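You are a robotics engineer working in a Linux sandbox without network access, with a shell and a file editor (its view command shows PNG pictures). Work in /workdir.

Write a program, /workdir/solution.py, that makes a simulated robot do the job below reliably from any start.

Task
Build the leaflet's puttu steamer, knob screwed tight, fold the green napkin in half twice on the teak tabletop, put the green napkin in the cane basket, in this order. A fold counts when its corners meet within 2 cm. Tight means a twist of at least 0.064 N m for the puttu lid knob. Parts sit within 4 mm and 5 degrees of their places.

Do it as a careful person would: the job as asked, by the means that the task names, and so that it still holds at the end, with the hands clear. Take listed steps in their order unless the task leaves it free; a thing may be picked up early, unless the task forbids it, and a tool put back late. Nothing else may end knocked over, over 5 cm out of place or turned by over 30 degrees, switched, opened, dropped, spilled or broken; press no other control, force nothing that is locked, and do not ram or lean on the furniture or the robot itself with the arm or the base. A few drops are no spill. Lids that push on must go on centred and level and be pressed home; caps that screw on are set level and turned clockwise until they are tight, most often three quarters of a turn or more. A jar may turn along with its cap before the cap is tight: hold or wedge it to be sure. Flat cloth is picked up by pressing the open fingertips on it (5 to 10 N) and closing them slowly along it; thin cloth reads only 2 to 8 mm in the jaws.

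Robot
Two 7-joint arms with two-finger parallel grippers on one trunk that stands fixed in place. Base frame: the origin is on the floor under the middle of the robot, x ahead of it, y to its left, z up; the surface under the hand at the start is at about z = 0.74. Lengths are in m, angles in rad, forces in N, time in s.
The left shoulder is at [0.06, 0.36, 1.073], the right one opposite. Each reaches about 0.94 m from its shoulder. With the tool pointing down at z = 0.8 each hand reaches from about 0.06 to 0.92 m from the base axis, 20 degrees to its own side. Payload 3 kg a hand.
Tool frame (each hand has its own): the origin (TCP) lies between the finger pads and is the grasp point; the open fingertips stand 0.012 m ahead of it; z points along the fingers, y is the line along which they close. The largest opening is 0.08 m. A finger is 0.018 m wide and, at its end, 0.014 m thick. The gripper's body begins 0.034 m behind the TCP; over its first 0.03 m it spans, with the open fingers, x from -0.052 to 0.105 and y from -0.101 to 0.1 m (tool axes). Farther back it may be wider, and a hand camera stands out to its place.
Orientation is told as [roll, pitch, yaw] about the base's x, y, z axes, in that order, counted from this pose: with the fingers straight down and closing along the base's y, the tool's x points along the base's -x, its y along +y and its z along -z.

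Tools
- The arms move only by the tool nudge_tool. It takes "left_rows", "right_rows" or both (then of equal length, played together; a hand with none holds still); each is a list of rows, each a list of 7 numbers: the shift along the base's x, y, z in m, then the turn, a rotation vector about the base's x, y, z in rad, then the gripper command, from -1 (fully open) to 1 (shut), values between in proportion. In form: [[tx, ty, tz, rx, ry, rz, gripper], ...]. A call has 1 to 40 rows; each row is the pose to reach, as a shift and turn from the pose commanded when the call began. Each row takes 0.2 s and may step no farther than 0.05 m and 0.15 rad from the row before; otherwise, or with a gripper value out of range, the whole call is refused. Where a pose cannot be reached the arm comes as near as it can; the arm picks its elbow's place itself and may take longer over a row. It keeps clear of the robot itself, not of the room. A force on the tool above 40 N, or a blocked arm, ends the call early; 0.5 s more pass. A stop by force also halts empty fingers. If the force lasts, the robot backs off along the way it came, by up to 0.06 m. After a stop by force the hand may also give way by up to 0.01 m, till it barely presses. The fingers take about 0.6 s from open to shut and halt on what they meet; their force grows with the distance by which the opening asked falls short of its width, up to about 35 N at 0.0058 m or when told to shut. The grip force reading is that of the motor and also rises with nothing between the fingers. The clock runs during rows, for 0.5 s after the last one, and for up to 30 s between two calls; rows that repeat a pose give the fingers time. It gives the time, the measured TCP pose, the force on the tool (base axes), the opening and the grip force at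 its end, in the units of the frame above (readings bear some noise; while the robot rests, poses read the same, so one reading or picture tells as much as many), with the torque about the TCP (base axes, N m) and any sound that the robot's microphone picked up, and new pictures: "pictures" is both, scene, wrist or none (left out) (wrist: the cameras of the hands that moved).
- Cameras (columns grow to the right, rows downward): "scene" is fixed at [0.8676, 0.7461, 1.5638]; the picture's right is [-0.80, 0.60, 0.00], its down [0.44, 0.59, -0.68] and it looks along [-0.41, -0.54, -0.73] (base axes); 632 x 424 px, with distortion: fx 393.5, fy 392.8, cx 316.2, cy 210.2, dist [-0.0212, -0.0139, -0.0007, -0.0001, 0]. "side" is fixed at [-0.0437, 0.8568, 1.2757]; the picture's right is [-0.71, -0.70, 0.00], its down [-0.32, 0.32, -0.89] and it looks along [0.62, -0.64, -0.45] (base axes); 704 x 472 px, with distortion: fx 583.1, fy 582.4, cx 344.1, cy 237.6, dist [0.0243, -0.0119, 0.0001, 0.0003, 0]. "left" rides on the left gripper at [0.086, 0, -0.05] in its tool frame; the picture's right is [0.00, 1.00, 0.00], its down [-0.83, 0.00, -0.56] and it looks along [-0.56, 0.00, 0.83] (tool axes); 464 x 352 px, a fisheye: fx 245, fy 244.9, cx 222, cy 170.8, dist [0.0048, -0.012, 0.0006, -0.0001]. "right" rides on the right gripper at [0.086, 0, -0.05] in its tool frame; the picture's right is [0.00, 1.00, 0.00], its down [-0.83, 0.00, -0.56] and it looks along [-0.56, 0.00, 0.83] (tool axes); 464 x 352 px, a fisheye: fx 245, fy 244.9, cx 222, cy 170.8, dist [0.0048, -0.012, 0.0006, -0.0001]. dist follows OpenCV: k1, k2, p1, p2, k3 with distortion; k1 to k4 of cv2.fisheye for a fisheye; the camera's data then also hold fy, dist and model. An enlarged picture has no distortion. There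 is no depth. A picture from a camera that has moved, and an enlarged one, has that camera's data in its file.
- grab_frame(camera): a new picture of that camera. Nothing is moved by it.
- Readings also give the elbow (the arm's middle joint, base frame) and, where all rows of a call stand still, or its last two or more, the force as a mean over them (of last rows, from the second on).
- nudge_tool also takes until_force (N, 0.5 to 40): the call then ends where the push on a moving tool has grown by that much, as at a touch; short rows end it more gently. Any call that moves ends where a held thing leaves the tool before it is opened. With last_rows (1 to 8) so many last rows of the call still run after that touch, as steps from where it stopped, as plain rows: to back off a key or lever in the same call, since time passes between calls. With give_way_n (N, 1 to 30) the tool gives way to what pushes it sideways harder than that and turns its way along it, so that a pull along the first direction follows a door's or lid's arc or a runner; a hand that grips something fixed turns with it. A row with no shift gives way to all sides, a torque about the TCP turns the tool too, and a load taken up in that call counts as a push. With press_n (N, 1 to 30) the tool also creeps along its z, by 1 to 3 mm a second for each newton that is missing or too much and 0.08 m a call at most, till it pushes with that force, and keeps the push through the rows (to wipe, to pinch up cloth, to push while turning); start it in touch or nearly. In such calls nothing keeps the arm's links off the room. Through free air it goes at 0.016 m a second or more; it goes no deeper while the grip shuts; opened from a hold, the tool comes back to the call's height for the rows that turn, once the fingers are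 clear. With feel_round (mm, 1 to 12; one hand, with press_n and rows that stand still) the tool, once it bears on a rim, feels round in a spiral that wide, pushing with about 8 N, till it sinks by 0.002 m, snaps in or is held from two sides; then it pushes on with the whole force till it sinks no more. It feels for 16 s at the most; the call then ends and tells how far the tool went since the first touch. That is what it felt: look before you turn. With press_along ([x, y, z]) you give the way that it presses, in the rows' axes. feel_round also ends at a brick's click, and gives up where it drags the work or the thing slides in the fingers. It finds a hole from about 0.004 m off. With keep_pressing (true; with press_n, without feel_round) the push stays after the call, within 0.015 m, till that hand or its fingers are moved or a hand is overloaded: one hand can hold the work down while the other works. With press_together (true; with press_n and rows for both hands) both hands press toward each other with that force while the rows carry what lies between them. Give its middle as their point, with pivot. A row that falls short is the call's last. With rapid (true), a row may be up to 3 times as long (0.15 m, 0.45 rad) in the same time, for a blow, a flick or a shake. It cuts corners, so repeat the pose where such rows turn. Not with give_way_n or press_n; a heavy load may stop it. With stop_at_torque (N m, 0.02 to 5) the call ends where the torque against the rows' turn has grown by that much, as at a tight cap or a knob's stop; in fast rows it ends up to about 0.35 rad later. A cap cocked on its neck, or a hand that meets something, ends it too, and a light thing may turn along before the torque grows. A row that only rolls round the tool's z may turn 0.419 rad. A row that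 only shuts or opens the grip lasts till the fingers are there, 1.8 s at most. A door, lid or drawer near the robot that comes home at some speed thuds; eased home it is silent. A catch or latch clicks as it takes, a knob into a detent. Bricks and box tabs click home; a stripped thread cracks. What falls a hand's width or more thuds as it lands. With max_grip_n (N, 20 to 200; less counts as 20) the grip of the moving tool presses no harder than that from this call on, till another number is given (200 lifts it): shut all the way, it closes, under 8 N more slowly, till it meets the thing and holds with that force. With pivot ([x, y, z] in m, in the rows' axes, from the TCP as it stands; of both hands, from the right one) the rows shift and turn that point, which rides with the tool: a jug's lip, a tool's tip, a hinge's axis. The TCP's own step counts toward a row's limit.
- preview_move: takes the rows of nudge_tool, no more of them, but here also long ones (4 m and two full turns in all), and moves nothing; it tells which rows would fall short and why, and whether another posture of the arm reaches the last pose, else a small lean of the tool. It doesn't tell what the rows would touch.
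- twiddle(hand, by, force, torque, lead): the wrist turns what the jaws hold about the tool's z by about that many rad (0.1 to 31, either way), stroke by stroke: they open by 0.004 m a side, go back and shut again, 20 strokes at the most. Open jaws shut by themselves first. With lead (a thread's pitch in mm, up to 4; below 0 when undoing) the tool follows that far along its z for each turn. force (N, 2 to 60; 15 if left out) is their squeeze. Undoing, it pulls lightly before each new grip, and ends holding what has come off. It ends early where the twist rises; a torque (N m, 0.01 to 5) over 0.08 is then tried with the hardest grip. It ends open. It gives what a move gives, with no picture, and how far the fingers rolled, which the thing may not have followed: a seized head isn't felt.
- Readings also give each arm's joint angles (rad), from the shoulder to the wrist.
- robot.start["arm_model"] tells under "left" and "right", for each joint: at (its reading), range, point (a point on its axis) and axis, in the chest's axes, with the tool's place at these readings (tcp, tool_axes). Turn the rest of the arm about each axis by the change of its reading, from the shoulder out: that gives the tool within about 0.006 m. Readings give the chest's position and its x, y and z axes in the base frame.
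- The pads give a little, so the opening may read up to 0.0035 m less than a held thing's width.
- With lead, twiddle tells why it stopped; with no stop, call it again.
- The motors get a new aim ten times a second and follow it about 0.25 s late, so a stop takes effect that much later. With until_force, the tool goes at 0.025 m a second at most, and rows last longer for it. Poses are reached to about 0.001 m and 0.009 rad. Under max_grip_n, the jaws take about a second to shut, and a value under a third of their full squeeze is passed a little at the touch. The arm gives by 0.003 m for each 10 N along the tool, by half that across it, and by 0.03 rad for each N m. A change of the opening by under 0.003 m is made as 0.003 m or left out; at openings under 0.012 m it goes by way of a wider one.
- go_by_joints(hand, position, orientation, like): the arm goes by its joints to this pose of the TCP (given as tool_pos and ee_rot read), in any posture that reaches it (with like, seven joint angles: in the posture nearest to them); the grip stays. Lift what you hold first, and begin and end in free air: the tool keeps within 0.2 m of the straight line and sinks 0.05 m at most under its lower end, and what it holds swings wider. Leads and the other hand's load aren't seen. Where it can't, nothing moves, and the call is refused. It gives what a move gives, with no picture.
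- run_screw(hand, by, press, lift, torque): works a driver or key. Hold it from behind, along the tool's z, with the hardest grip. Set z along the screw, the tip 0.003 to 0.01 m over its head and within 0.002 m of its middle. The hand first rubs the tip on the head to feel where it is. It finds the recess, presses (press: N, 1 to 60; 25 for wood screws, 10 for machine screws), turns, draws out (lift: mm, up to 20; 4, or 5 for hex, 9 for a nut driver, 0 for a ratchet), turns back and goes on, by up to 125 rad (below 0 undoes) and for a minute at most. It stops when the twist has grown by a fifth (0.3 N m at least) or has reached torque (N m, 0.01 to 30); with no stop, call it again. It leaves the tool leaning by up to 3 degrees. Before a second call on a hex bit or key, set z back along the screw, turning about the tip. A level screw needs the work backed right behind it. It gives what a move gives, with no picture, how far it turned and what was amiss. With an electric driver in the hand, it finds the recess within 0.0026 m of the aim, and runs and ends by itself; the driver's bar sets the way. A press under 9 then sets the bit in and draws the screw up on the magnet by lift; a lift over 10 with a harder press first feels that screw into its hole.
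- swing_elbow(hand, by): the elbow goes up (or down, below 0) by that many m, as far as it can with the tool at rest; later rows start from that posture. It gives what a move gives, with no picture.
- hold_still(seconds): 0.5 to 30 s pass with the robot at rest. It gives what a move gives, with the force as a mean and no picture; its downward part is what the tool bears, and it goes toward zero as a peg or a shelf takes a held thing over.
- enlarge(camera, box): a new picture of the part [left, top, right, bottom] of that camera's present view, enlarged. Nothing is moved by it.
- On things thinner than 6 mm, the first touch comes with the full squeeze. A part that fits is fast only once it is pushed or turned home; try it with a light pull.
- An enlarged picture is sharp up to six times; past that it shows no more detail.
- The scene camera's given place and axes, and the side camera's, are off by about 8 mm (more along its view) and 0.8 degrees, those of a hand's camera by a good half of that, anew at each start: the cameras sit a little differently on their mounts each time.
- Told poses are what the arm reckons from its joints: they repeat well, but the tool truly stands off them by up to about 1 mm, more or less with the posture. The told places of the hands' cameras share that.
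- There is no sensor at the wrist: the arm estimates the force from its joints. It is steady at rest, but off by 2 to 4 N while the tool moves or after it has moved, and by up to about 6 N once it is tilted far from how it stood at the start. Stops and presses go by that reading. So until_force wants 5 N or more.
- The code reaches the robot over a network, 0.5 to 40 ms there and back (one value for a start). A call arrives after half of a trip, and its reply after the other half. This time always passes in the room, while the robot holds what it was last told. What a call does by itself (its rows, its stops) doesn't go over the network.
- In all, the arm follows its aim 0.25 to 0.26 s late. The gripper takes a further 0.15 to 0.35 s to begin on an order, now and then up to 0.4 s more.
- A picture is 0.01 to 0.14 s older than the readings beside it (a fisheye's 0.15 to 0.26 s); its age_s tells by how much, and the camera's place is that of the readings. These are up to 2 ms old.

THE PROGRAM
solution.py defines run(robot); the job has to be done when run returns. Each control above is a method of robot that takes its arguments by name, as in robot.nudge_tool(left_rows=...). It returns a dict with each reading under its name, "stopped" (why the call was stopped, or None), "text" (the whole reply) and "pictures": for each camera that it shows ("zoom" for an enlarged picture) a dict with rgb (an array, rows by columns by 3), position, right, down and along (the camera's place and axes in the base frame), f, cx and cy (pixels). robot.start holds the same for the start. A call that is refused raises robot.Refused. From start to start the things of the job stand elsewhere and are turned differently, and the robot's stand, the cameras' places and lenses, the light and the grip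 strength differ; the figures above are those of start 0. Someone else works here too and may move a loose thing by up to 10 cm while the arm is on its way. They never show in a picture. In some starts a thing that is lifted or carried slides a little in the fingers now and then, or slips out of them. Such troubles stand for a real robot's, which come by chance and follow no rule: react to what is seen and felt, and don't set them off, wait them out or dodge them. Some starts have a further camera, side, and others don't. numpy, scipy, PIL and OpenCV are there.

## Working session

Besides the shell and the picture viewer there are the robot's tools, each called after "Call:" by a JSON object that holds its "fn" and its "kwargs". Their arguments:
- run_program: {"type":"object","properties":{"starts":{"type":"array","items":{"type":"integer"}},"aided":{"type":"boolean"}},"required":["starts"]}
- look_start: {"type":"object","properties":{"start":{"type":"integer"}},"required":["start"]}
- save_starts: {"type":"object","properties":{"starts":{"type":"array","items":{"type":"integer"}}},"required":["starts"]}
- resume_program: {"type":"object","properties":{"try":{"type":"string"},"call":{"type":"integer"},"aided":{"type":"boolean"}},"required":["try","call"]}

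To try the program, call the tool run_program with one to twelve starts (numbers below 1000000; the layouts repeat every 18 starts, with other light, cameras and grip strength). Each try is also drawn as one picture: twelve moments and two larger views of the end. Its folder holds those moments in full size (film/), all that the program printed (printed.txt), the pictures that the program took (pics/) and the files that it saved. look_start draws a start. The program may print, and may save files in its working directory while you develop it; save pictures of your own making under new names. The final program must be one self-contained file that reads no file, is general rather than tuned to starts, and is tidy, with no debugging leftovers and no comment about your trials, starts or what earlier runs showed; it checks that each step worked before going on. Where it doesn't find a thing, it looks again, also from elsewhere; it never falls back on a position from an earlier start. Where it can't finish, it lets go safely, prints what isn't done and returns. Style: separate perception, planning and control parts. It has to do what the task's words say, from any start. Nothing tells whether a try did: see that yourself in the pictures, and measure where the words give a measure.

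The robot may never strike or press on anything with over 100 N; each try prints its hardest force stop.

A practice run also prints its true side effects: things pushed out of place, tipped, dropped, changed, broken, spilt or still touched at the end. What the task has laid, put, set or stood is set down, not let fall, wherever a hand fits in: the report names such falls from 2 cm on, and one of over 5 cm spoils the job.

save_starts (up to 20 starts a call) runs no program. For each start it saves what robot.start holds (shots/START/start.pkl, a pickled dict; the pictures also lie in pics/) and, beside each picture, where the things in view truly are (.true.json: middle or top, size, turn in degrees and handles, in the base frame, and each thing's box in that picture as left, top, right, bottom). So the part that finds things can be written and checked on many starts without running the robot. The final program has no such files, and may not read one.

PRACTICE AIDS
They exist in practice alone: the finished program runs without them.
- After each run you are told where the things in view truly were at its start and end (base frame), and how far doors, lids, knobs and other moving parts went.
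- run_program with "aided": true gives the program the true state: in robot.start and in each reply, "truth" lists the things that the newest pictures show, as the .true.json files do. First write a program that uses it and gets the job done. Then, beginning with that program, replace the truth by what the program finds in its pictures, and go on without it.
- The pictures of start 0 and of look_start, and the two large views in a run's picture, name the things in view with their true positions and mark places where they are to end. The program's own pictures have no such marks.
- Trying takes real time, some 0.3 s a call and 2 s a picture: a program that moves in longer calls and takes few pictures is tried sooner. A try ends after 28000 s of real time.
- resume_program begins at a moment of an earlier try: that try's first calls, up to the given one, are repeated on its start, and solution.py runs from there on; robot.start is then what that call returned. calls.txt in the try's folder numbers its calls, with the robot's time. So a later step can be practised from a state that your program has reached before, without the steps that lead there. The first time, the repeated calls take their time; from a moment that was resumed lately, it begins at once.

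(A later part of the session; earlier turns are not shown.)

```bash
cd /workdir; cat src/24_room.py src/40_kinematics.py src/42_clearance.py src/44_grasps.py
```

```text
# ---------------------------------------------------------------------------
# Perception: the table and what stands on it
# ---------------------------------------------------------------------------

@dataclass
class Room:
    """The table's front edge (x), its ends (y), and where the things on it are. Walls rise at its back and its right end."""
    front: float = 0.24
    ends: tuple = (-0.56, 1.0)
    board: Pose = None
    basket: Pose = None
    leaflet: Pose = None
    napkin: np.ndarray = field(default_factory=lambda: np.empty((0, 3)))
    parts: dict = field(default_factory=dict)

    def on_board(self, points, margin=0.0):
        return np.zeros(points.shape[:-1], bool) if self.board is None else BOARD.covers(self.board.inverse() @ points, margin)

    def in_basket(self, points, margin=0.0):
        return np.zeros(points.shape[:-1], bool) if self.basket is None else BASKET.covers(self.basket.inverse() @ points, margin)

    def floor(self, points):
        """The height of what a thing would stand on."""
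        return TABLE + BOARD.size[2] * self.on_board(points) + BASKET_FLOOR * self.in_basket(points)

    def to_walls(self, points):
        """The distance to the nearest of the walls and the shelf."""
        x, y, z = np.moveaxis(points, -1, 0)
        return np.min([self.front + TABLE_DEPTH - x, y - self.ends[0], np.maximum(self.front + SHELF_SETBACK - x, SHELF_UNDERSIDE - z)], axis=0)

    def obstacles(self, without=()):
        """Points on everything that stands up from the table."""
        clouds = [pose @ part.surface for part, pose in self.parts.items() if part not in without] + [np.empty((0, 3))]
        if self.basket is not None:
            clouds.append(self.basket @ subdivided(BASKET.corners, 0.006)[0])
        if self.leaflet is not None:
            x, y = (grid.ravel() for grid in np.meshgrid(np.linspace(0, 1, 45), np.linspace(-0.5, 0.5, 36)))
            clouds.append(self.leaflet @ np.c_[LEAFLET_DEPTH * x, LEAFLET_WIDTH * y, LEAFLET_HEIGHT * (1 - np.abs(2 * x - 1))])
        return np.concatenate(clouds)

    def is_open_table(self, points, margin=0.0):
        """Whether the points lie over the table and before the leaflet."""
        inside = (points[..., 0] > self.front + margin) & (points[..., 1] > self.ends[0] + margin) & (points[..., 1] < self.ends[1] - margin)
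        if self.leaflet is None:
            return inside
        local = self.leaflet.inverse() @ points
        return inside & ((local[..., 0] < -margin) | (np.abs(local[..., 1]) > LEAFLET_WIDTH / 2 + margin))


def colour_cast(view):
    """How far the camera shows the teak, which fills most of the picture, off its true colour."""
    colours = view.raw_colours[(view.hidden == 0) & (view.raw_colours[..., WARMTH] > LEAST_WARMTH)]
    return (np.median(colours, axis=0) - TEAK) * (0, 1, 1)


def whole_table(view, height=TABLE):
    return Plan(view, (0.1, -1.0), (1.1, 1.1), height, 0.002)


def find_slab(slab, view, least, most):
    """The pose of the board or the basket: the patch of warm colour with a yellowness between least and most."""
    plan = whole_table(view, TABLE + slab.size[2])
    yellowness = cv2.GaussianBlur(plan.yellowness, (0, 0), 1.5)
    mask = plan.seen & (plan.warmth > LEAST_WARMTH) & (least < yellowness) & (yellowness < most)
    mask = largest_patch(plan.morph(plan.morph(mask, cv2.MORPH_OPEN, 0.014), cv2.MORPH_CLOSE, 0.02))
    if mask.sum() * plan.step ** 2 < 0.35 * slab.size[0] * slab.size[1]:
        raise StepFailed(f"the {slab.name} is not in sight")
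    pose = bounding_rectangle(plan.outline(mask))[0]
    return fit({slab: Pose(at_height(pose.p, TABLE), pose.R)}, [view], (0.03, 0.02, 0.012, 0.008, 0.005))[slab]


def find_board(view):
    return find_slab(BOARD, view, 0.34, 2.0)


def find_basket(view):
    return find_slab(BASKET, view, 0.09, 0.34)


def find_leaflet(plan, front, ends):
    """The middle of the leaflet's front foot, with x toward its back."""
    x, y = plan.grid[..., 0], plan.grid[..., 1]
    pale = plan.seen & (plan.warmth < LEAST_WARMTH) & (plan.yellowness < 0.2)
    pale &= (x > front + 0.3) & (x < front + 0.7) & (y > ends[0]) & (y < ends[1] - 0.02)
    mask = largest_patch(plan.morph(pale, cv2.MORPH_OPEN, 0.03))
    if mask.sum() * plan.step ** 2 < 0.012:
        return None
    hull = cv2.convexHull((1000 * plan.outline(mask)[:, :2]).astype(np.float32))
    corners = np.pad(cv2.approxPolyDP(hull, 8, True)[:, 0] / 1000, ((0, 0), (0, 1)), constant_values=TABLE)
    feet = [(a, b) for a, b in zip(corners, np.roll(corners, 1, axis=0)) if unit(b - a)[1] > 0.9]
    if not feet:
        return None
    first, last = max(feet, key=lambda foot: norm(foot[1] - foot[0]))
    foot = Pose(first, turn(UP * (heading(last - first) - np.pi / 2)))
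    local = foot.inverse() @ plan.grid[plan.morph(pale, cv2.MORPH_OPEN, 0.006) & plan.morph(mask, cv2.MORPH_DILATE, 0.06)]
    ends = local[local[:, 0] < 0.012, 1]
    inner_end = ends.min() + LEAFLET_WIDTH / 2 if abs(first[1]) < abs(last[1]) else ends.max() - LEAFLET_WIDTH / 2
    return Pose(foot @ vec(0, inner_end, 0), foot.R)


def find_room(view):
    plan = whole_table(view)
    top = largest_patch(plan.morph(plan.seen & (plan.warmth > 0.8 * LEAST_WARMTH), cv2.MORPH_OPEN, 0.01))
    if top.mean() < 0.1:
        raise StepFailed("the table is not in sight")
    columns = top.sum(axis=0) * plan.step > 0.1
    front = plan.low[0] + plan.step * np.percentile(top.argmax(axis=0)[columns], 30)
    ends = tuple(plan.grid[0, columns, 1][[0, -1]])
    return Room(front, ends, find_board(view), find_basket(view), find_leaflet(plan, front, ends))


# ---------------------------------------------------------------------------
# Perception: finding the steamer's parts
# ---------------------------------------------------------------------------

GOOD_MATCH = 0.42


def greyness(view):
    return np.clip((LEAST_WARMTH + 0.1 - view.colours[..., WARMTH]) / 0.2, 0, 1)


def resting_turns(part, upright):
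    """The ways in which the part can lie on a level surface."""
    if upright:
        return [np.eye(3)]
    return [turn(vec(np.pi, 0, 0))] + [turn(toward(angle) * part.side_tilt) for angle in np.arange(16) * np.pi / 8]


def likely_poses(part, views, room, upright, others, count=3):
    """The resting poses, over the whole table, at which the part's main rim best parts grey from warm colour."""
    x, y = np.meshgrid(np.arange(room.front, room.front + 0.65, 0.004), np.arange(*room.ends, 0.004))
    spots = np.c_[x.ravel(), y.ravel(), np.zeros(x.size)]
    spots = spots[room.is_open_table(spots)]
    radius, height = part.body.rims[0]
    greys = [greyness(view) * (view.colours[..., YELLOWNESS] < 0.25) for view in views]

    def shade(points):
        """The mean greyness of rows of points, and the number of views that see them."""
        pixels = [view.project(points) for view in views]
        seen = np.array([view.sees(at) for view, at in zip(views, pixels)])
        values = np.array([sample(grey, at) for grey, at in zip(greys, pixels)])
        return (values * seen).sum(axis=(0, 2)) / (seen.sum(axis=(0, 2)) + 0.1), seen.mean(axis=2).sum(axis=0)

    found, spotted = [], {}
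    for R in resting_turns(part, upright):
        rise = round((R @ (UP * height))[2] - (part.body.surface @ R.T)[:, 2].min(), 3)
        if rise not in spotted:
            centres = spots + np.outer(room.floor(spots) + rise, UP)
            grey, seen = shade(centres[:, None])
            spotted[rise] = centres[(grey > 0.45) & (seen > len(views) / 2)]
        centres = spotted[rise]
        for other_part, at in others:
            centres = centres[~other_part.contains(at.inverse() @ centres, 0.008)]
        inner, outer = (shade(centres[:, None] + ring(r, 0, 16) @ R.T)[0] for r in (radius - 0.004, radius + 0.005))
        found += [(inner[i] - 0.7 * outer[i], centres[i], R) for i in np.argsort(0.7 * outer - inner)[:200]]
    chosen = []
    for _, centre, R in sorted(found, key=lambda entry: -entry[0]):
        if all(norm(centre - pose @ (UP * height)) > radius / 2 or angle_between(R[:, 2], pose.axis) > 0.6 for pose in chosen):
            chosen.append(Pose(centre - R @ (UP * height), R))
        if len(chosen) == count * (1 if upright else 3):
            break
    return chosen


def with_handle(part, pose, views):
    """The pose turned about the part's axis to where its dark handle is."""
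    if part.handle is None:
        return pose
    poses = [pose @ Pose(np.zeros(3), turn(UP * angle)) for angle in np.arange(120) * np.pi / 60]
    rods = np.array([at @ HANDLE_FRAME @ np.outer(np.linspace(0.052, 0.088, 8), UP) for at in poses])
    colours = np.array([sample(view.colours, view.project(rods)) for view in views])
    return poses[np.argmin((colours[..., BRIGHTNESS] + 2 * colours[..., WARMTH].clip(0, LEAST_WARMTH + 0.2)).mean(axis=(0, 2)))]


def refine(part, pose, views, others=()):
    """The pose that fits the pictures best near the given one, and how well it fits."""
    bare = replace(part, handle=None)
    pose = fit({bare: pose}, views, ROUGH, others=others)[bare]
    pose = fit({part: with_handle(part, pose, views)}, views, FINE, others=others)[part]
    return pose, agreement(part, pose, views, others)


def find_part(part, views, room):
    others = [(known, pose) for known, pose in room.parts.items() if known is not part]
    best = (None, 0.0)
    for upright in (True, False):
        for guess in likely_poses(part, views, room, upright, others):
            pose, match = refine(part, guess, views, others)
            lowest = (pose @ part.surface)[:, 2].min()
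            if match > best[1] and TABLE - 0.008 < lowest < TABLE + 0.02:
                best = (pose, match)
        if best[1] > GOOD_MATCH and part is not KNOB:
            break
    return best


# ---------------------------------------------------------------------------
# Planning: reach
# ---------------------------------------------------------------------------

class ArmModel:
    """Forward and inverse kinematics of one arm, for many poses at once."""

    def __init__(self, model, chest):
        self.reference = np.array(model["at"])
        self.low, self.high = np.array(model["range"]).T
        self.points = chest @ np.array(model["point"])
        self.axes = unit(np.array(model["axis"]) @ chest.R.T)
        self.tool = chest @ Pose(np.array(model["tcp"]), Rotation.from_matrix(np.array(model["tool_axes"]).T).as_matrix())
        self.shoulder = self.points[0]
        self.handed = np.sign(self.axes[0, 2])

    def azimuth(self, point):
        return heading(point - self.shoulder)

    def forward(self, joints):
        """Tool places, tool axes, and the joints' points and axes for rows of joint angles."""
        count = len(joints)
        R, p = np.tile(np.eye(3), (count, 1, 1)), np.zeros((count, 3))
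        points, axes = np.empty((count, 7, 3)), np.empty((count, 7, 3))
        for j in range(7):
            points[:, j], axes[:, j] = R @ self.points[j] + p, R @ self.axes[j]
            R = R @ turn(np.outer(joints[:, j] - self.reference[j], self.axes[j]))
            p = points[:, j] - R @ self.points[j]
        return R @ self.tool.p + p, R @ self.tool.R, points, axes

    def solve(self, poses):
        """Elbow-up joint angles for the poses, and how far each keeps from the joints' ends (rad)."""
        goal_p, goal_R = np.array([q.p for q in poses]), np.array([q.R for q in poses])
        wrist = goal_p - 0.2 * goal_R[:, :, 2] - self.shoulder
        azimuth = np.arctan2(wrist[:, 1], wrist[:, 0])
        yaw = np.arctan2(-goal_R[:, 1, 0] - goal_R[:, 0, 1], goal_R[:, 1, 1] - goal_R[:, 0, 0])
        middle = (self.low + self.high) / 2
        joints = np.tile(vec(0, 0.4, 0, 2.0, 0, 0.75, 0), (len(poses), 1))
        joints[:, 0] = self.handed * azimuth
        joints[:, 6] = middle[6] + wrap(self.handed * (azimuth - yaw) - middle[6])
        for step in range(30):
            p, R, points, axes = self.forward(joints)
            error = np.c_[goal_p - p, 0.3 * turn_vector(goal_R @ R.transpose(0, 2, 1))]
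            J = np.concatenate([np.cross(axes, p[:, None] - points), 0.3 * axes], axis=2)
            J[:, 2] *= 0.0 if step < 22 else 0.5
            change = (J @ np.linalg.solve(J.transpose(0, 2, 1) @ J + 3e-4 * np.eye(6), error[..., None]))[..., 0]
            change *= np.minimum(1.0, 0.4 / np.maximum(np.abs(change).max(axis=1), 1e-9))[:, None]
            joints = np.clip(joints + change, self.low, self.high)
        room = np.minimum(joints - self.low, self.high - joints)
        room[:, 3] = np.minimum(self.high[3] - joints[:, 3], (joints[:, 3] - 0.55) / 2)
        return joints, np.where(norm(error) < 0.002, room.min(axis=1), -norm(error))

    def yaw(self, joints):
        """About how far the tool is turned round the vertical, counting whole turns."""
        return self.handed * (joints[..., 0] - joints[..., 6])


# ---------------------------------------------------------------------------
# Planning: room for the hand and the arm
# ---------------------------------------------------------------------------

ARM_BALLS = 8


def hand_boxes(opening):
    """The gripper as boxes (low corner, high corner) in the tool frame; the four of the fingers come first."""
    half = opening / 2
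    boxes = []
    for side in (-1, 1):
        boxes.append([(-0.009, side * half, -0.008), (0.009, side * (half + 0.014), FINGERTIP)])
        boxes.append([(-0.011, side * half, -0.034), (0.011, side * (half + 0.027), -0.008)])
    boxes += [[(-0.03, -0.102, -0.11), (0.03, 0.102, -0.034)], [(-0.053, -0.04, -0.11), (0.107, 0.04, -0.034)],
              [(-0.06, -0.06, -0.25), (0.06, 0.06, -0.11)]]
    return np.sort(np.array(boxes), axis=1)


def hand_clearance(poses, boxes, points, most=0.03):
    """For each pose, the least distance from the boxes to the points."""
    room = np.full(len(poses), most)
    middles, halves = boxes.mean(axis=1).astype(np.float32), (np.diff(boxes, axis=1)[:, 0] / 2).astype(np.float32)
    for i, pose in enumerate(poses):
        local = ((points - pose.p) @ pose.R).astype(np.float32)
        local = local[((local > boxes[:, 0].min(axis=0) - most) & (local < boxes[:, 1].max(axis=0) + most)).all(axis=1)]
        if len(local):
            outside = np.abs(local[:, None] - middles) - halves
            room[i] = min(most, (norm(np.maximum(outside, 0)) + np.minimum(outside.max(axis=2), 0)).min())
    return room


def arm_balls(arm, joints):
    """The arm from the elbow to the fingers as balls, the hand's last: centres for each row of joint angles, and radii."""
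    p, R, points, axes = arm.forward(joints)
    elbow, wrist, side = points[:, 3], points[:, 4], axes[:, 5]
    balls = [(wrist + share * (elbow - wrist), 0.075) for share in (0.25, 0.5, 0.75, 1.0)]
    balls += [(wrist + way * side, 0.062) for way in (-0.05, 0.05)]
    balls += [(p + R @ vec(*place), radius) for *place, radius in (
        (0, 0, -0.24, 0.055), (0, 0, -0.18, 0.055), (0, 0.035, -0.125, 0.05), (0, -0.035, -0.125, 0.05),
        (0, 0, -0.07, 0.038), (0, 0.07, -0.07, 0.038), (0, -0.07, -0.07, 0.038), (0.086, 0, -0.055, 0.026),
        (0, 0.03, -0.012, 0.022), (0, -0.03, -0.012, 0.022))]
    return np.stack([centre for centre, _ in balls], axis=1), np.array([radius for _, radius in balls])


def gap_between(first, second):
    """The least gap between two sets of balls, row by row."""
    (a, a_radii), (b, b_radii) = first, second
    return (norm(a[:, :, None] - b[:, None]) - a_radii[:, None] - b_radii).min(axis=(1, 2))


class Space:
    """Judges hand poses by their ease: 1 where there is room to spare, below 0 where the pose cannot be taken."""

    def __init__(self, arms, room, without=()):
        self.arms, self.room = arms, room
        self.points = room.obstacles(without)
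        self.tree = cKDTree(self.points)

    def parked(self, hand):
        return Pose(vec(0.4, 0.55, 1.13) if hand == "left" else vec(0.38, self.room.ends[0] + 0.18, 1.05), pointing_down())

    def hand_room(self, poses, opening, most=0.03):
        boxes = hand_boxes(opening)
        corners = np.array([corner for box in boxes[4:] for corner in itertools.product(*box.T)])
        corners = np.array([pose @ corners for pose in poses])
        to_room = np.minimum(corners[..., 2] - self.room.floor(corners), self.room.to_walls(corners) - 0.02).min(axis=1)
        return np.minimum(hand_clearance(poses, boxes, self.points, most), to_room)

    def arm_room(self, hand, joints):
        centres, radii = arm_balls(self.arms[hand], joints)
        to_things = np.minimum(self.tree.query(centres, distance_upper_bound=0.15)[0], centres[..., 2] - TABLE)
        return (np.minimum(self.room.to_walls(centres), to_things) - radii)[:, :ARM_BALLS].min(axis=1)

    def ease(self, hand, poses, opening, berth=0.012):
        """The ease of each pose, and the joint angles for it."""
        joints, margin = self.arms[hand].solve(poses)
        ease = np.minimum((margin - 0.02) / 0.15, self.arm_room(hand, joints) / 0.03).clip(None, 1)
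        open_ones = np.flatnonzero(ease > 0)
        if len(open_ones):
            room = self.hand_room([poses[i] for i in open_ones], opening, berth + 0.002)
            ease[open_ones] = np.minimum(ease[open_ones], (room - 0.002) / berth)
        return ease, joints

    def mutual_ease(self, joints, most=1):
        """The ease that the two arms leave each other, for rows of joint angles {hand: rows}."""
        return ((gap_between(*(arm_balls(self.arms[hand], joints[hand]) for hand in HANDS)) + 0.04) / 0.05).clip(None, most)

    def lone_ease(self, hand, poses, opening, berth=0.012):
        """As ease, while the other hand is parked."""
        ease, joints = self.ease(hand, poses, opening, berth)
        idle = self.arms[other(hand)].solve([self.parked(other(hand))])[0]
        return np.minimum(ease, 2 * self.mutual_ease({hand: joints, other(hand): idle}, 2) - 2), joints

    def path_ease(self, paths, opening):
        """The least ease along the paths {hand: poses}, which are to be followed without a change of posture."""
        solved = {hand: (self.ease if len(paths) == 2 else self.lone_ease)(hand, path, opening) for hand, path in paths.items()}
        joints = {hand: rows for hand, (_, rows) in solved.items()}
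        if max(np.abs(np.diff(rows, axis=0)).max() for rows in joints.values()) > 1.5:
            return -1.0
        return min([ease.min() for ease, _ in solved.values()] + ([self.mutual_ease(joints).min()] if len(paths) == 2 else []))

    def relaxed(self, hand, pose, least_lean=0.0):
        """The pose leaned so that the wrist is within easy reach and before the shelf; the higher the hand, the more it may lean."""
        shoulder = self.arms[hand].shoulder
        outward = level(pose.p - shoulder)
        wrist = shoulder + unit(outward) * np.clip(norm(outward), 0.36, 0.7 - 0.35 * max(0.0, pose.p[2] - 1.0))
        if pose.p[2] > SHELF_UNDERSIDE - 0.42:
            wrist[0] = min(wrist[0], self.room.front + SHELF_SETBACK - 0.14)
        lean = level(pose.p - wrist) / 0.22
        most = np.clip(4 * (pose.p[2] - TABLE - 0.04), least_lean, 0.55)
        return pose.nudged(np.r_[0, 0, 0, np.cross(unit(lean), UP) * min(norm(lean), most)])

    def lifted(self, hand, pose, height):
        """The pose raised to at least that height, and kept off the shoulder, where the arm could not fold enough."""
        rise = max(0.0, height - pose.p[2])
        outward = level(pose.p - 0.2 * pose.axis - self.arms[hand].shoulder)
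        return pose.shifted(UP * rise + unit(outward) * np.clip(0.33 - norm(outward), 0, rise / 2))

    def route(self, hand, start, goal, opening, load=0.0):
        """The lowest poses over start and goal between which the arm can swing by its joints; load hangs under the TCP."""
        arm, routes = self.arms[hand], []
        for height in np.arange(0.88, 1.2, 0.06) + load:
            ends = [self.lifted(hand, pose, height) for pose in (start, goal)]
            joints, margins = arm.solve(ends)
            between = np.linspace(*joints, 14)[1:-1]
            poses = [Pose(p, R) for p, R in zip(*arm.forward(between)[:2])]
            below = np.array([pose.p - UP * load for pose in poses])
            room = min(self.arm_room(hand, between).min(), self.hand_room(poses, opening, 0.05).min(), self.tree.query(below)[0].min() - load / 2)
            routes.append((min(room, 0.04) - (margins[1] < 0) - 0.5 * (margins[0] < 0), ends))
            if routes[-1][0] >= 0.04:
                break
        return max(routes, key=lambda route: route[0])[1]


# ---------------------------------------------------------------------------
# Planning: where to look from
# ---------------------------------------------------------------------------

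LOOKER = "left"
ALL_ROUND = np.arange(24) * np.pi / 12
CAMERA_MOUNT = vec(0.086, 0.0, -0.05)
CAMERA_SLANT = np.radians(34.2)


def viewpoint(point, distance, yaw, elevation, above_axis=0.2):
    """The tool pose from which the hand camera sees the point a little above its axis, clear of the fingers."""
    R = turn(UP * yaw) @ turn(vec(0, elevation - np.pi / 2 + CAMERA_SLANT - above_axis, 0)) @ FINGERS_DOWN
    sight = vec(-np.sin(CAMERA_SLANT - above_axis), 0, np.cos(CAMERA_SLANT - above_axis))
    return Pose(point - R @ (distance * sight + CAMERA_MOUNT), R)


def sight_angles(tool, points):
    """The angles (to the right, downward) at which the hand camera sees the points."""
    local = (tool.inverse() @ points - CAMERA_MOUNT) @ turn(vec(0, -CAMERA_SLANT, 0))
    off_axis = np.arctan2(norm(local[:, :2]), local[:, 2])
    return unit(local[:, 1::-1] * (1, -1)) * off_axis[:, None]


def share_in_sight(tool, points):
    right, down = sight_angles(tool, points).T
    return np.mean((np.abs(right) < 0.85) & (down > -0.67) & (down < 0.28))


def plan_look(space, joints, points, distances, elevations, yaws):
    """The easiest pose from which the looking hand sees the points; joints are its present angles."""
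    middle = (points.min(axis=0) + points.max(axis=0)) / 2
    options = list(itertools.product(enumerate(distances), enumerate(elevations), yaws))
    poses = [viewpoint(middle, distance, yaw, elevation) for (_, distance), (_, elevation), yaw in options]
    ease, angles = space.lone_ease(LOOKER, poses, FULL_OPENING, 0.025)
    ranks = np.array([first + second for (first, _), (second, _), _ in options])
    shown = np.array([share_in_sight(pose, points) for pose in poses])
    score = np.where(ease > 0, np.minimum(ease, 0.7) + 3 * shown - 0.1 * ranks - 0.03 * np.abs(angles - joints).max(axis=1), -np.inf)
    if not np.isfinite(score.max()):
        raise StepFailed(f"there is no place from which to look at {np.round(middle, 2)}")
    return poses[np.argmax(score)]


# ---------------------------------------------------------------------------
# Planning: the steamer's place and the grasps of its parts
# ---------------------------------------------------------------------------

BUILDER = LOOKER


def building_site(space):
    """A level spot for the steamer that leaves room to take each part and, later, to fold the napkin."""
    room = space.room
    x, y = (grid.ravel() for grid in np.meshgrid(room.front + np.arange(0.1, 0.36, 0.01), room.board.p[1] + np.arange(-0.04, 0.34, 0.01)))
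    spots = np.c_[x, y, np.zeros(len(x))]
    spots[:, 2] = room.floor(spots)
    reach = norm((spots - space.arms[BUILDER].shoulder)[:, :2])
    apart = cKDTree(room.obstacles([POT])[:, :2]).query(spots[:, :2])[0]
    even = room.on_board(spots, -0.058) | ~room.on_board(spots, 0.065)
    merit = np.min([(apart - 0.065) / 0.07, (reach - 0.33) / 0.08, (0.72 - reach) / 0.1, np.ones(len(spots))], axis=0)
    merit = np.where(even & room.is_open_table(spots, 0.09) & (merit > 0), merit + 3 * (y - room.board.p[1]).clip(None, 0.2) + apart, -np.inf)
    if not np.isfinite(merit.max()):
        raise StepFailed("there is no room to build the steamer")
    return spots[np.argmax(merit)]
```

```bash
cd /workdir; cat src/46_lays.py
```

```text
# ---------------------------------------------------------------------------
# Planning: hanging the napkin up and laying it down
# ---------------------------------------------------------------------------

PINCH_OPENING = 0.05
TOUCH_HEIGHT = 0.013
NARROWEST_SPAN = 0.134


@dataclass(frozen=True, eq=False)
class Hang:
    """A way to hang the napkin from one or two pinches.

    Each pinch is a level pose with y along the ridge that it raises and x toward the side that is to lead
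    when the cloth is laid; of two pinches the first lies on the +y side. Span, length, width and offset (along
    y) are those of the hanging cloth; with slack above 0 the span is uncertain by so much and has to be felt out.
    """
    pinches: tuple
    span: float
    length: float
    width: float
    slack: float = 0.0
    offset: float = 0.0
    drag: float = 0.05
    lean: float = 0.0
    opening: float = PINCH_OPENING
    parting: float = PINCH_OPENING

    def reversed(self):
        """The same hang with the other face leading."""
        return replace(self, pinches=tuple(pinch @ frame(np.zeros(3), np.pi) for pinch in self.pinches[::-1]), offset=-self.offset)

    @property
    def sides(self):
        return (1, -1) if len(self.pinches) == 2 else (0,)

    @property
    def edge(self):
        if len(self.pinches) == 1:
            return self.pinches[0]
        first, second = self.pinches
        return frame((first.p + second.p) / 2, heading(first.p - second.p) - np.pi / 2)

    @property
    def footprint(self):
        x, y = np.meshgrid(np.linspace(-self.length, 0.015, 9), np.linspace(-0.5, 0.5, 9))
        taper = 1.0 if len(self.pinches) == 2 else np.interp(-x / self.length, (0, 0.6, 1), (0.2, 1, 0.2))
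        return np.c_[x.ravel(), (y * taper).ravel() * self.width + self.offset, np.zeros(x.size)]

    @property
    def descent(self):
        """The places of the held edge, in the frame where it ends, as the cloth is drawn out and down."""
        length, drag = self.length, self.drag
        return np.array([(-length - drag - 0.03, 0, length + 0.055), (-length - drag + 0.01, 0, length), (-0.55 * length - 0.7 * drag, 0, 0.72 * length),
                         (-0.2 * length - 0.4 * drag, 0, 0.36 * length), (0, 0, 0.035), (0, 0, TOUCH_HEIGHT + 0.004)])


@dataclass(frozen=True, eq=False)
class Carry:
    """A hang with its hands {hand: (pinch number, yaw)}, the frame where the held edge ends, and the turn to there."""
    space: Space
    hang: Hang
    grips: dict
    end: Pose = None
    sweep: float = 0.0

    @property
    def picks(self):
        return {hand: self.hang.pinches[i] @ Pose(UP * TOUCH_HEIGHT, pointing_down(yaw)) for hand, (i, yaw) in self.grips.items()}

    def hands(self, edge, span):
        return {hand: self.space.relaxed(hand, edge @ Pose(vec(0, self.hang.sides[i] * span / 2, 0), pointing_down(yaw)), self.hang.lean)
                for hand, (i, yaw) in self.grips.items()}

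    def hoist(self, span):
        """The hands' paths from the pinches to where the cloth hangs ready to be laid."""
        edge, top = self.hang.edge, self.end @ self.hang.descent[0]
        clear = at_height(edge.p, max(edge.p[2] + 0.1, top[2] - 0.03))
        count = int(max(abs(self.sweep) / 0.3, norm(top - clear) / 0.15)) + 1
        stops = [{hand: pick.raised(0.05) for hand, pick in self.picks.items()}, self.hands(Pose((edge.p + 2 * clear) / 3, edge.R), span)]
        stops += [self.hands(frame(clear + share * (top - clear), heading(edge.R[:, 0]) + share * self.sweep), span)
                  for share in np.linspace(0, 1, count + 1)]
        return {hand: [stop[hand] for stop in stops] for hand in self.grips}

    def lay(self, span):
        stops = [self.hands(Pose(self.end @ place, self.end.R), span) for place in self.hang.descent]
        return {hand: [stop[hand] for stop in stops] for hand in self.grips}


def on_floor(room, point, angle):
    return frame(at_height(point, room.floor(point)), angle)


def is_even_ground(room, pinch):
    """Whether both fingertips of a pinch bear on one and the same surface."""
    tips = pinch @ np.array(list(itertools.product((-0.042, 0.042), (-0.011, 0.011), (0,))))
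    return np.ptp(room.floor(tips)) == 0 and room.is_open_table(pinch.p, 0.012)


def table_lays(hang, room, on_teak):
    """Frames where the held edge may end so that the cloth lies free on the table, with a merit for each."""
    lane = room.basket.p[1] + (room.board.p[1] - room.basket.p[1]) / 2
    x, y, angles = (grid.ravel() for grid in np.meshgrid(room.front + np.arange(0.1, 0.36, 0.015), lane + np.arange(-0.15, 0.35, 0.02),
                                                         np.arange(48) * np.pi / 24))
    turns = turn(np.outer(angles, UP))
    ends = np.c_[x, y, np.full(len(x), TABLE)] + turns[:, :, 0] * hang.length / 2
    rim = hang.footprint[np.pad(np.zeros((7, 7), bool), 1, constant_values=True).ravel()]
    covered = ends[:, None] + rim @ turns.transpose(0, 2, 1)
    free = room.is_open_table(covered, 0.008).all(axis=1) & ~room.in_basket(covered, 0.008).any(axis=1)
    for pose in room.parts.values():
        free &= norm((covered - pose.p)[..., :2]).min(axis=1) > 0.09
    ends, turns, covered = ends[free], turns[free], covered[free]
    swept = covered - turns[:, None, :, 0] * hang.drag
    merit = -3 * room.on_board(covered, 0.02).mean(axis=1) - 3 * room.in_basket(swept, 0.01).mean(axis=1)
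    merit -= 0.3 * room.in_basket(covered, 0.03).any(axis=1) + 0.3 * ~room.is_open_table(covered, 0.025).all(axis=1)
    if on_teak:
        merit[room.on_board(covered, 0.012).any(axis=1)] = -np.inf
    return [(Pose(end, R), value) for end, R, value in zip(ends, turns, merit) if np.isfinite(value)]


def thinned(lays, count):
    """So many of the lays, spread over all headings, the better ones first."""
    groups = {}
    for lay in sorted(lays, key=lambda lay: -lay[1] - 0.3 * np.sin(9973 * lay[0].p.sum())):
        groups.setdefault(round(heading(lay[0].R[:, 0]), 2), []).append(lay)
    return [lay for row in itertools.zip_longest(*groups.values()) for lay in row if lay][:count]


def grip_choices(space, hang):
    """The ways to put the hands on the pinches, with the ease of each."""
    for hands in itertools.permutations(HANDS, len(hang.pinches)):
        for yaws in itertools.product((-np.pi / 2, np.pi / 2), repeat=len(hands)):
            grips = {hand: (i, yaw) for i, (hand, yaw) in enumerate(zip(hands, yaws))}
            inward = sum(side * yaw > 0 for side, yaw in zip(hang.sides, yaws))
            picks = Carry(space, hang, grips).picks
            if len(hands) == 2 and (min(hang.span, norm(picks["left"].p - picks["right"].p)) < NARROWEST_SPAN - 0.002 + 0.07 * inward
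                                    or unit(picks["left"].p - picks["right"].p)[1] < -0.3):
                continue
            ease = space.path_ease({hand: [pick, pick.raised(0.08)] for hand, pick in picks.items()}, hang.opening)
            if ease > 0:
                yield grips, ease


def plan_carry(space, hang, lays, sequel=None):
    """The best way to carry the hang to one of the lays, or None; sequel rates a lay by what is to follow it."""
    if not all(is_even_ground(space.room, pinch) for pinch in hang.pinches):
        return None
    choices = list(grip_choices(space, hang))
    lays = thinned(lays(), 260) if choices else []
    if not lays:
        return None
    ends, merits = [end for end, _ in lays], np.array([merit for _, merit in lays])
    merits = merits + (sequel(ends) if sequel else 0)

    @functools.cache
    def judged(hand, i, yaw):
        alone = Carry(space, hang, {hand: (i, yaw)})
        (low, joints), (high, high_joints) = (space.ease(hand, [alone.hands(Pose(end @ place, end.R), hang.span)[hand] for end in ends], hang.parting)
                                              for place in (UP * TOUCH_HEIGHT, hang.descent[0]))
        return np.minimum(low, high), joints, high_joints

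    ranked = []
    for grips, pick_ease in choices:
        rated = {hand: judged(hand, *grip) for hand, grip in grips.items()}
        ease = np.min([values[0] for values in rated.values()], axis=0)
        if len(grips) == 2:
            ease = np.minimum(ease, space.mutual_ease({hand: values[1] for hand, values in rated.items()}))
        hand, pick = next(iter(Carry(space, hang, grips).picks.items()))
        arm = space.arms[hand]
        rough = arm.yaw(rated[hand][2]) - arm.yaw(arm.solve([pick])[0])
        for i in np.flatnonzero((ease > 0) & np.isfinite(merits)):
            sweep = rough[i] + wrap(heading(ends[i].R[:, 0]) - heading(hang.edge.R[:, 0]) - rough[i])
            ranked.append((merits[i] + ease[i] + pick_ease - 0.1 * abs(sweep), Carry(space, hang, grips, ends[i], sweep)))
    for _, carry in sorted(ranked, key=lambda entry: -entry[0])[:25]:
        hoist, lay = carry.hoist(hang.span), carry.lay(hang.span)
        if space.path_ease({hand: hoist[hand] + lay[hand] for hand in carry.grips}, 0.0) > 0:
            return carry
    return None


def pinch_pair_ease(space, edges, span):
    """For each edge frame, how easily two hands with their cameras outward could pinch its ends."""
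    best = np.full(len(edges), -1.0)
    for sides in ((1, -1), (-1, 1)):
        usable = [i for i, edge in enumerate(edges) if sides[0] * edge.R[1, 1] > -0.1]
        if usable:
            rated = {hand: space.ease(hand, [edges[i] @ Pose(vec(0, side * span / 2, TOUCH_HEIGHT), pointing_down(-side * np.pi / 2)) for i in usable],
                                      PINCH_OPENING) for hand, side in zip(HANDS, sides)}
            ease = np.min([values[0] for values in rated.values()] + [space.mutual_ease({hand: values[1] for hand, values in rated.items()})], axis=0)
            best[usable] = np.maximum(best[usable], ease)
    return best


# ---------------------------------------------------------------------------
# Planning: spreading the napkin
# ---------------------------------------------------------------------------

HEM_INSET, CORNER_INSET = 0.012, 0.010
SLACK = 0.04


def corner_pinch(room, tip, way):
    """The pinch across the hem that leaves the tip anticlockwise (way 1) or clockwise (-1)."""
    along = tip.edges[(1 - way) // 2]
    outward = way * np.cross(along, UP)
    return on_floor(room, tip.p + CORNER_INSET * along - HEM_INSET * outward, heading(outward))


def whole_hem_hangs(napkin, room):
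    """Hangs from both ends of a hem, each with a merit."""
    for first, last in itertools.permutations(napkin.tips, 2):
        share = napkin.hem_share(first, last)
        if 0.28 < norm(last.p - first.p) < 0.375 and share > 0.45 and min(first.likeness, last.likeness) > 0.3:
            pinches = (corner_pinch(room, last, -1), corner_pinch(room, first, 1))
            span = norm(pinches[0].p - pinches[1].p)
            yield first.likeness + last.likeness + share + 3 * span - 0.5, Hang(pinches, span, NAPKIN_SIDE - 0.015, NAPKIN_SIDE, SLACK)


def part_hem_hangs(napkin, room):
    """Hangs from a corner and a second point of its hem, each with a merit."""
    for tip, way in itertools.product(napkin.tips, (1, -1)):
        steps = napkin.hem_length(tip, way)
        if tip.likeness < 0.5 and norm(tip.p - napkin.middle) < 0.2:
            continue
        first = corner_pinch(room, tip, way)
        for back in (0, 15, 35):
            index = tip.index + way * (min(steps, 150) - back)
            outward = np.cross(napkin.tangents[(index - 6 * way) % len(napkin.outline)], UP)
            second = on_floor(room, napkin.run(index, 0) - HEM_INSET * outward, heading(outward))
            span = norm(first.p - second.p)
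            width = min(span + 0.14, NAPKIN_SIDE)
            if steps > back and span > NARROWEST_SPAN:
                yield max(tip.likeness, 0.5) + 3 * span, Hang((second, first)[::way], span, NAPKIN_SIDE, width, SLACK, way * (width - span - 0.03) / 2)


def tip_hangs(napkin, room, last_held):
    """Hangs from one tip, which leave a true corner trailing, each with a merit."""
    for tip in napkin.tips:
        pinch = on_floor(room, tip.p + 0.018 * tip.inward, heading(-tip.inward))
        again = any(norm(level(tip.p - point)) < 0.08 for point in last_held)
        yield 0.3 * tip.likeness + 2.5 * norm(tip.p - napkin.middle) - 0.4 * again, Hang((pinch,), 0.0, 0.48, 0.24, drag=0.03)


def plan_spreading(space, napkin, last_held, shunned):
    """The most promising way to spread the napkin further, with no pinch near the shunned points."""
    hangs = [*whole_hem_hangs(napkin, space.room), *part_hem_hangs(napkin, space.room), *tip_hangs(napkin, space.room, last_held)]
    hangs += [(merit - 0.15, hang.reversed()) for merit, hang in hangs]
    hangs += [(merit - 0.3, replace(hang, lean=0.25)) for merit, hang in hangs]
    for _, hang in sorted(hangs, key=lambda entry: -entry[0]):
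        if any(norm(pinch.p - point) < 0.01 for pinch in hang.pinches for point in shunned):
            continue

        def sequel(ends, hang=hang):
            if len(hang.pinches) == 1:
                hems = [[end @ frame(vec(-hang.length + 0.065, side * 0.055, 0), side * np.pi / 4) for end in ends] for side in (1, -1)]
                return sum(pinch_pair_ease(space, [hem @ frame(np.zeros(3), side * np.pi / 2) for hem in row], 0.17).clip(0, 1)
                           for side, row in zip((1, -1), hems))
            return pinch_pair_ease(space, [end @ frame(vec(0.02 - hang.length, 0, 0), 0) for end in ends], hang.span).clip(0, 1)

        carry = plan_carry(space, hang, functools.partial(table_lays, hang, space.room, False), sequel)
        if carry:
            return carry
    raise StepFailed("no part of the napkin can be taken")


# ---------------------------------------------------------------------------
# Planning: folding the napkin and stowing it
# ---------------------------------------------------------------------------

HALF = NAPKIN_SIDE / 2


def crease_hang(room, first, second, inset, width, drag=0.03):
    """The hang from both ends of the line from first to second, which is to become the leading fold."""
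    across = unit(level(first - second))
    pinches = tuple(on_floor(room, end, heading(across) - np.pi / 2) for end in (first - inset * across, second + inset * across))
    return Hang(pinches, norm(pinches[0].p - pinches[1].p), HALF - 0.008, width, drag=drag, parting=0.03)


def first_feasible(space, hangs, lays, sequel, what):
    for hang in [variant for hang in hangs for variant in (hang, hang.reversed())]:
        carry = plan_carry(space, hang, functools.partial(lays, hang), sequel)
        if carry:
            return carry
    raise StepFailed(f"the hands have no room to {what}")


def plan_first_fold(space, napkin):
    middles = [napkin.middle_between(*hem) for hem in itertools.pairwise(napkin.corners[[0, 1, 2, 3, 0]])]
    hangs = [replace(crease_hang(space.room, middles[i], middles[i + 2], 0.011, NAPKIN_SIDE), span=NAPKIN_SIDE - 0.024) for i in (0, 1)]

    def sequel(ends):
        ease = pinch_pair_ease(space, [end @ frame(vec(0.008 - HALF / 2, 0, 0), np.pi / 2) for end in ends], NARROWEST_SPAN)
        return np.where(ease > 0, 2 * ease, -np.inf)

    return first_feasible(space, hangs, lambda hang: table_lays(hang, space.room, True), sequel, "make the first fold")


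def plan_second_fold(space, napkin):
    middle, (length, width) = bounding_rectangle(napkin.outline)
    corners = middle @ (np.array([(1, 1, 0), (-1, 1, 0), (-1, -1, 0), (1, -1, 0)]) * (length / 2, width / 2, 0))
    ends = [napkin.middle_between(*corners[:2]), napkin.middle_between(*corners[2:])]
    inset = min(0.018, (norm(ends[0] - ends[1]) - NARROWEST_SPAN) / 2)

    def sequel(ends):
        ease = pinch_pair_ease(space, [end @ frame(vec(-0.015, 0, 0), 0) for end in ends], NARROWEST_SPAN)
        return np.where(ease > 0, ease, -np.inf)

    hang = replace(crease_hang(space.room, *ends, inset, HALF), opening=0.056)
    return first_feasible(space, [hang], lambda hang: table_lays(hang, space.room, True), sequel, "make the second fold")


def plan_stowing(space, napkin, fold):
    """The carry that takes the folded napkin by its last fold, which lies toward the x of that frame, into the basket."""
    local = fold.inverse() @ napkin.outline
    ends = [fold @ vec(np.percentile(local[:, 0], 88) - 0.022, side, 0) for side in np.percentile(local[:, 1], (90, 10))]
    inset = min(0.018, (norm(ends[0] - ends[1]) - NARROWEST_SPAN) / 2)
    hang = replace(crease_hang(space.room, *ends, inset, HALF, 0.01), length=HALF - 0.02)
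    floor = space.room.basket.raised(BASKET_FLOOR)
    lays = [(floor @ frame(np.zeros(3), quarter * np.pi / 2 + skew) @ frame(vec(reach, side, 0), 0), -2 * abs(skew) - 10 * abs(side) + 10 * reach)
            for quarter in range(4) for skew in (-0.2, -0.1, 0, 0.1, 0.2) for side in (-0.01, 0, 0.01) for reach in (0.065, 0.075)]
    return first_feasible(space, [hang], lambda hang: lays, None, "put the napkin in the basket")
```

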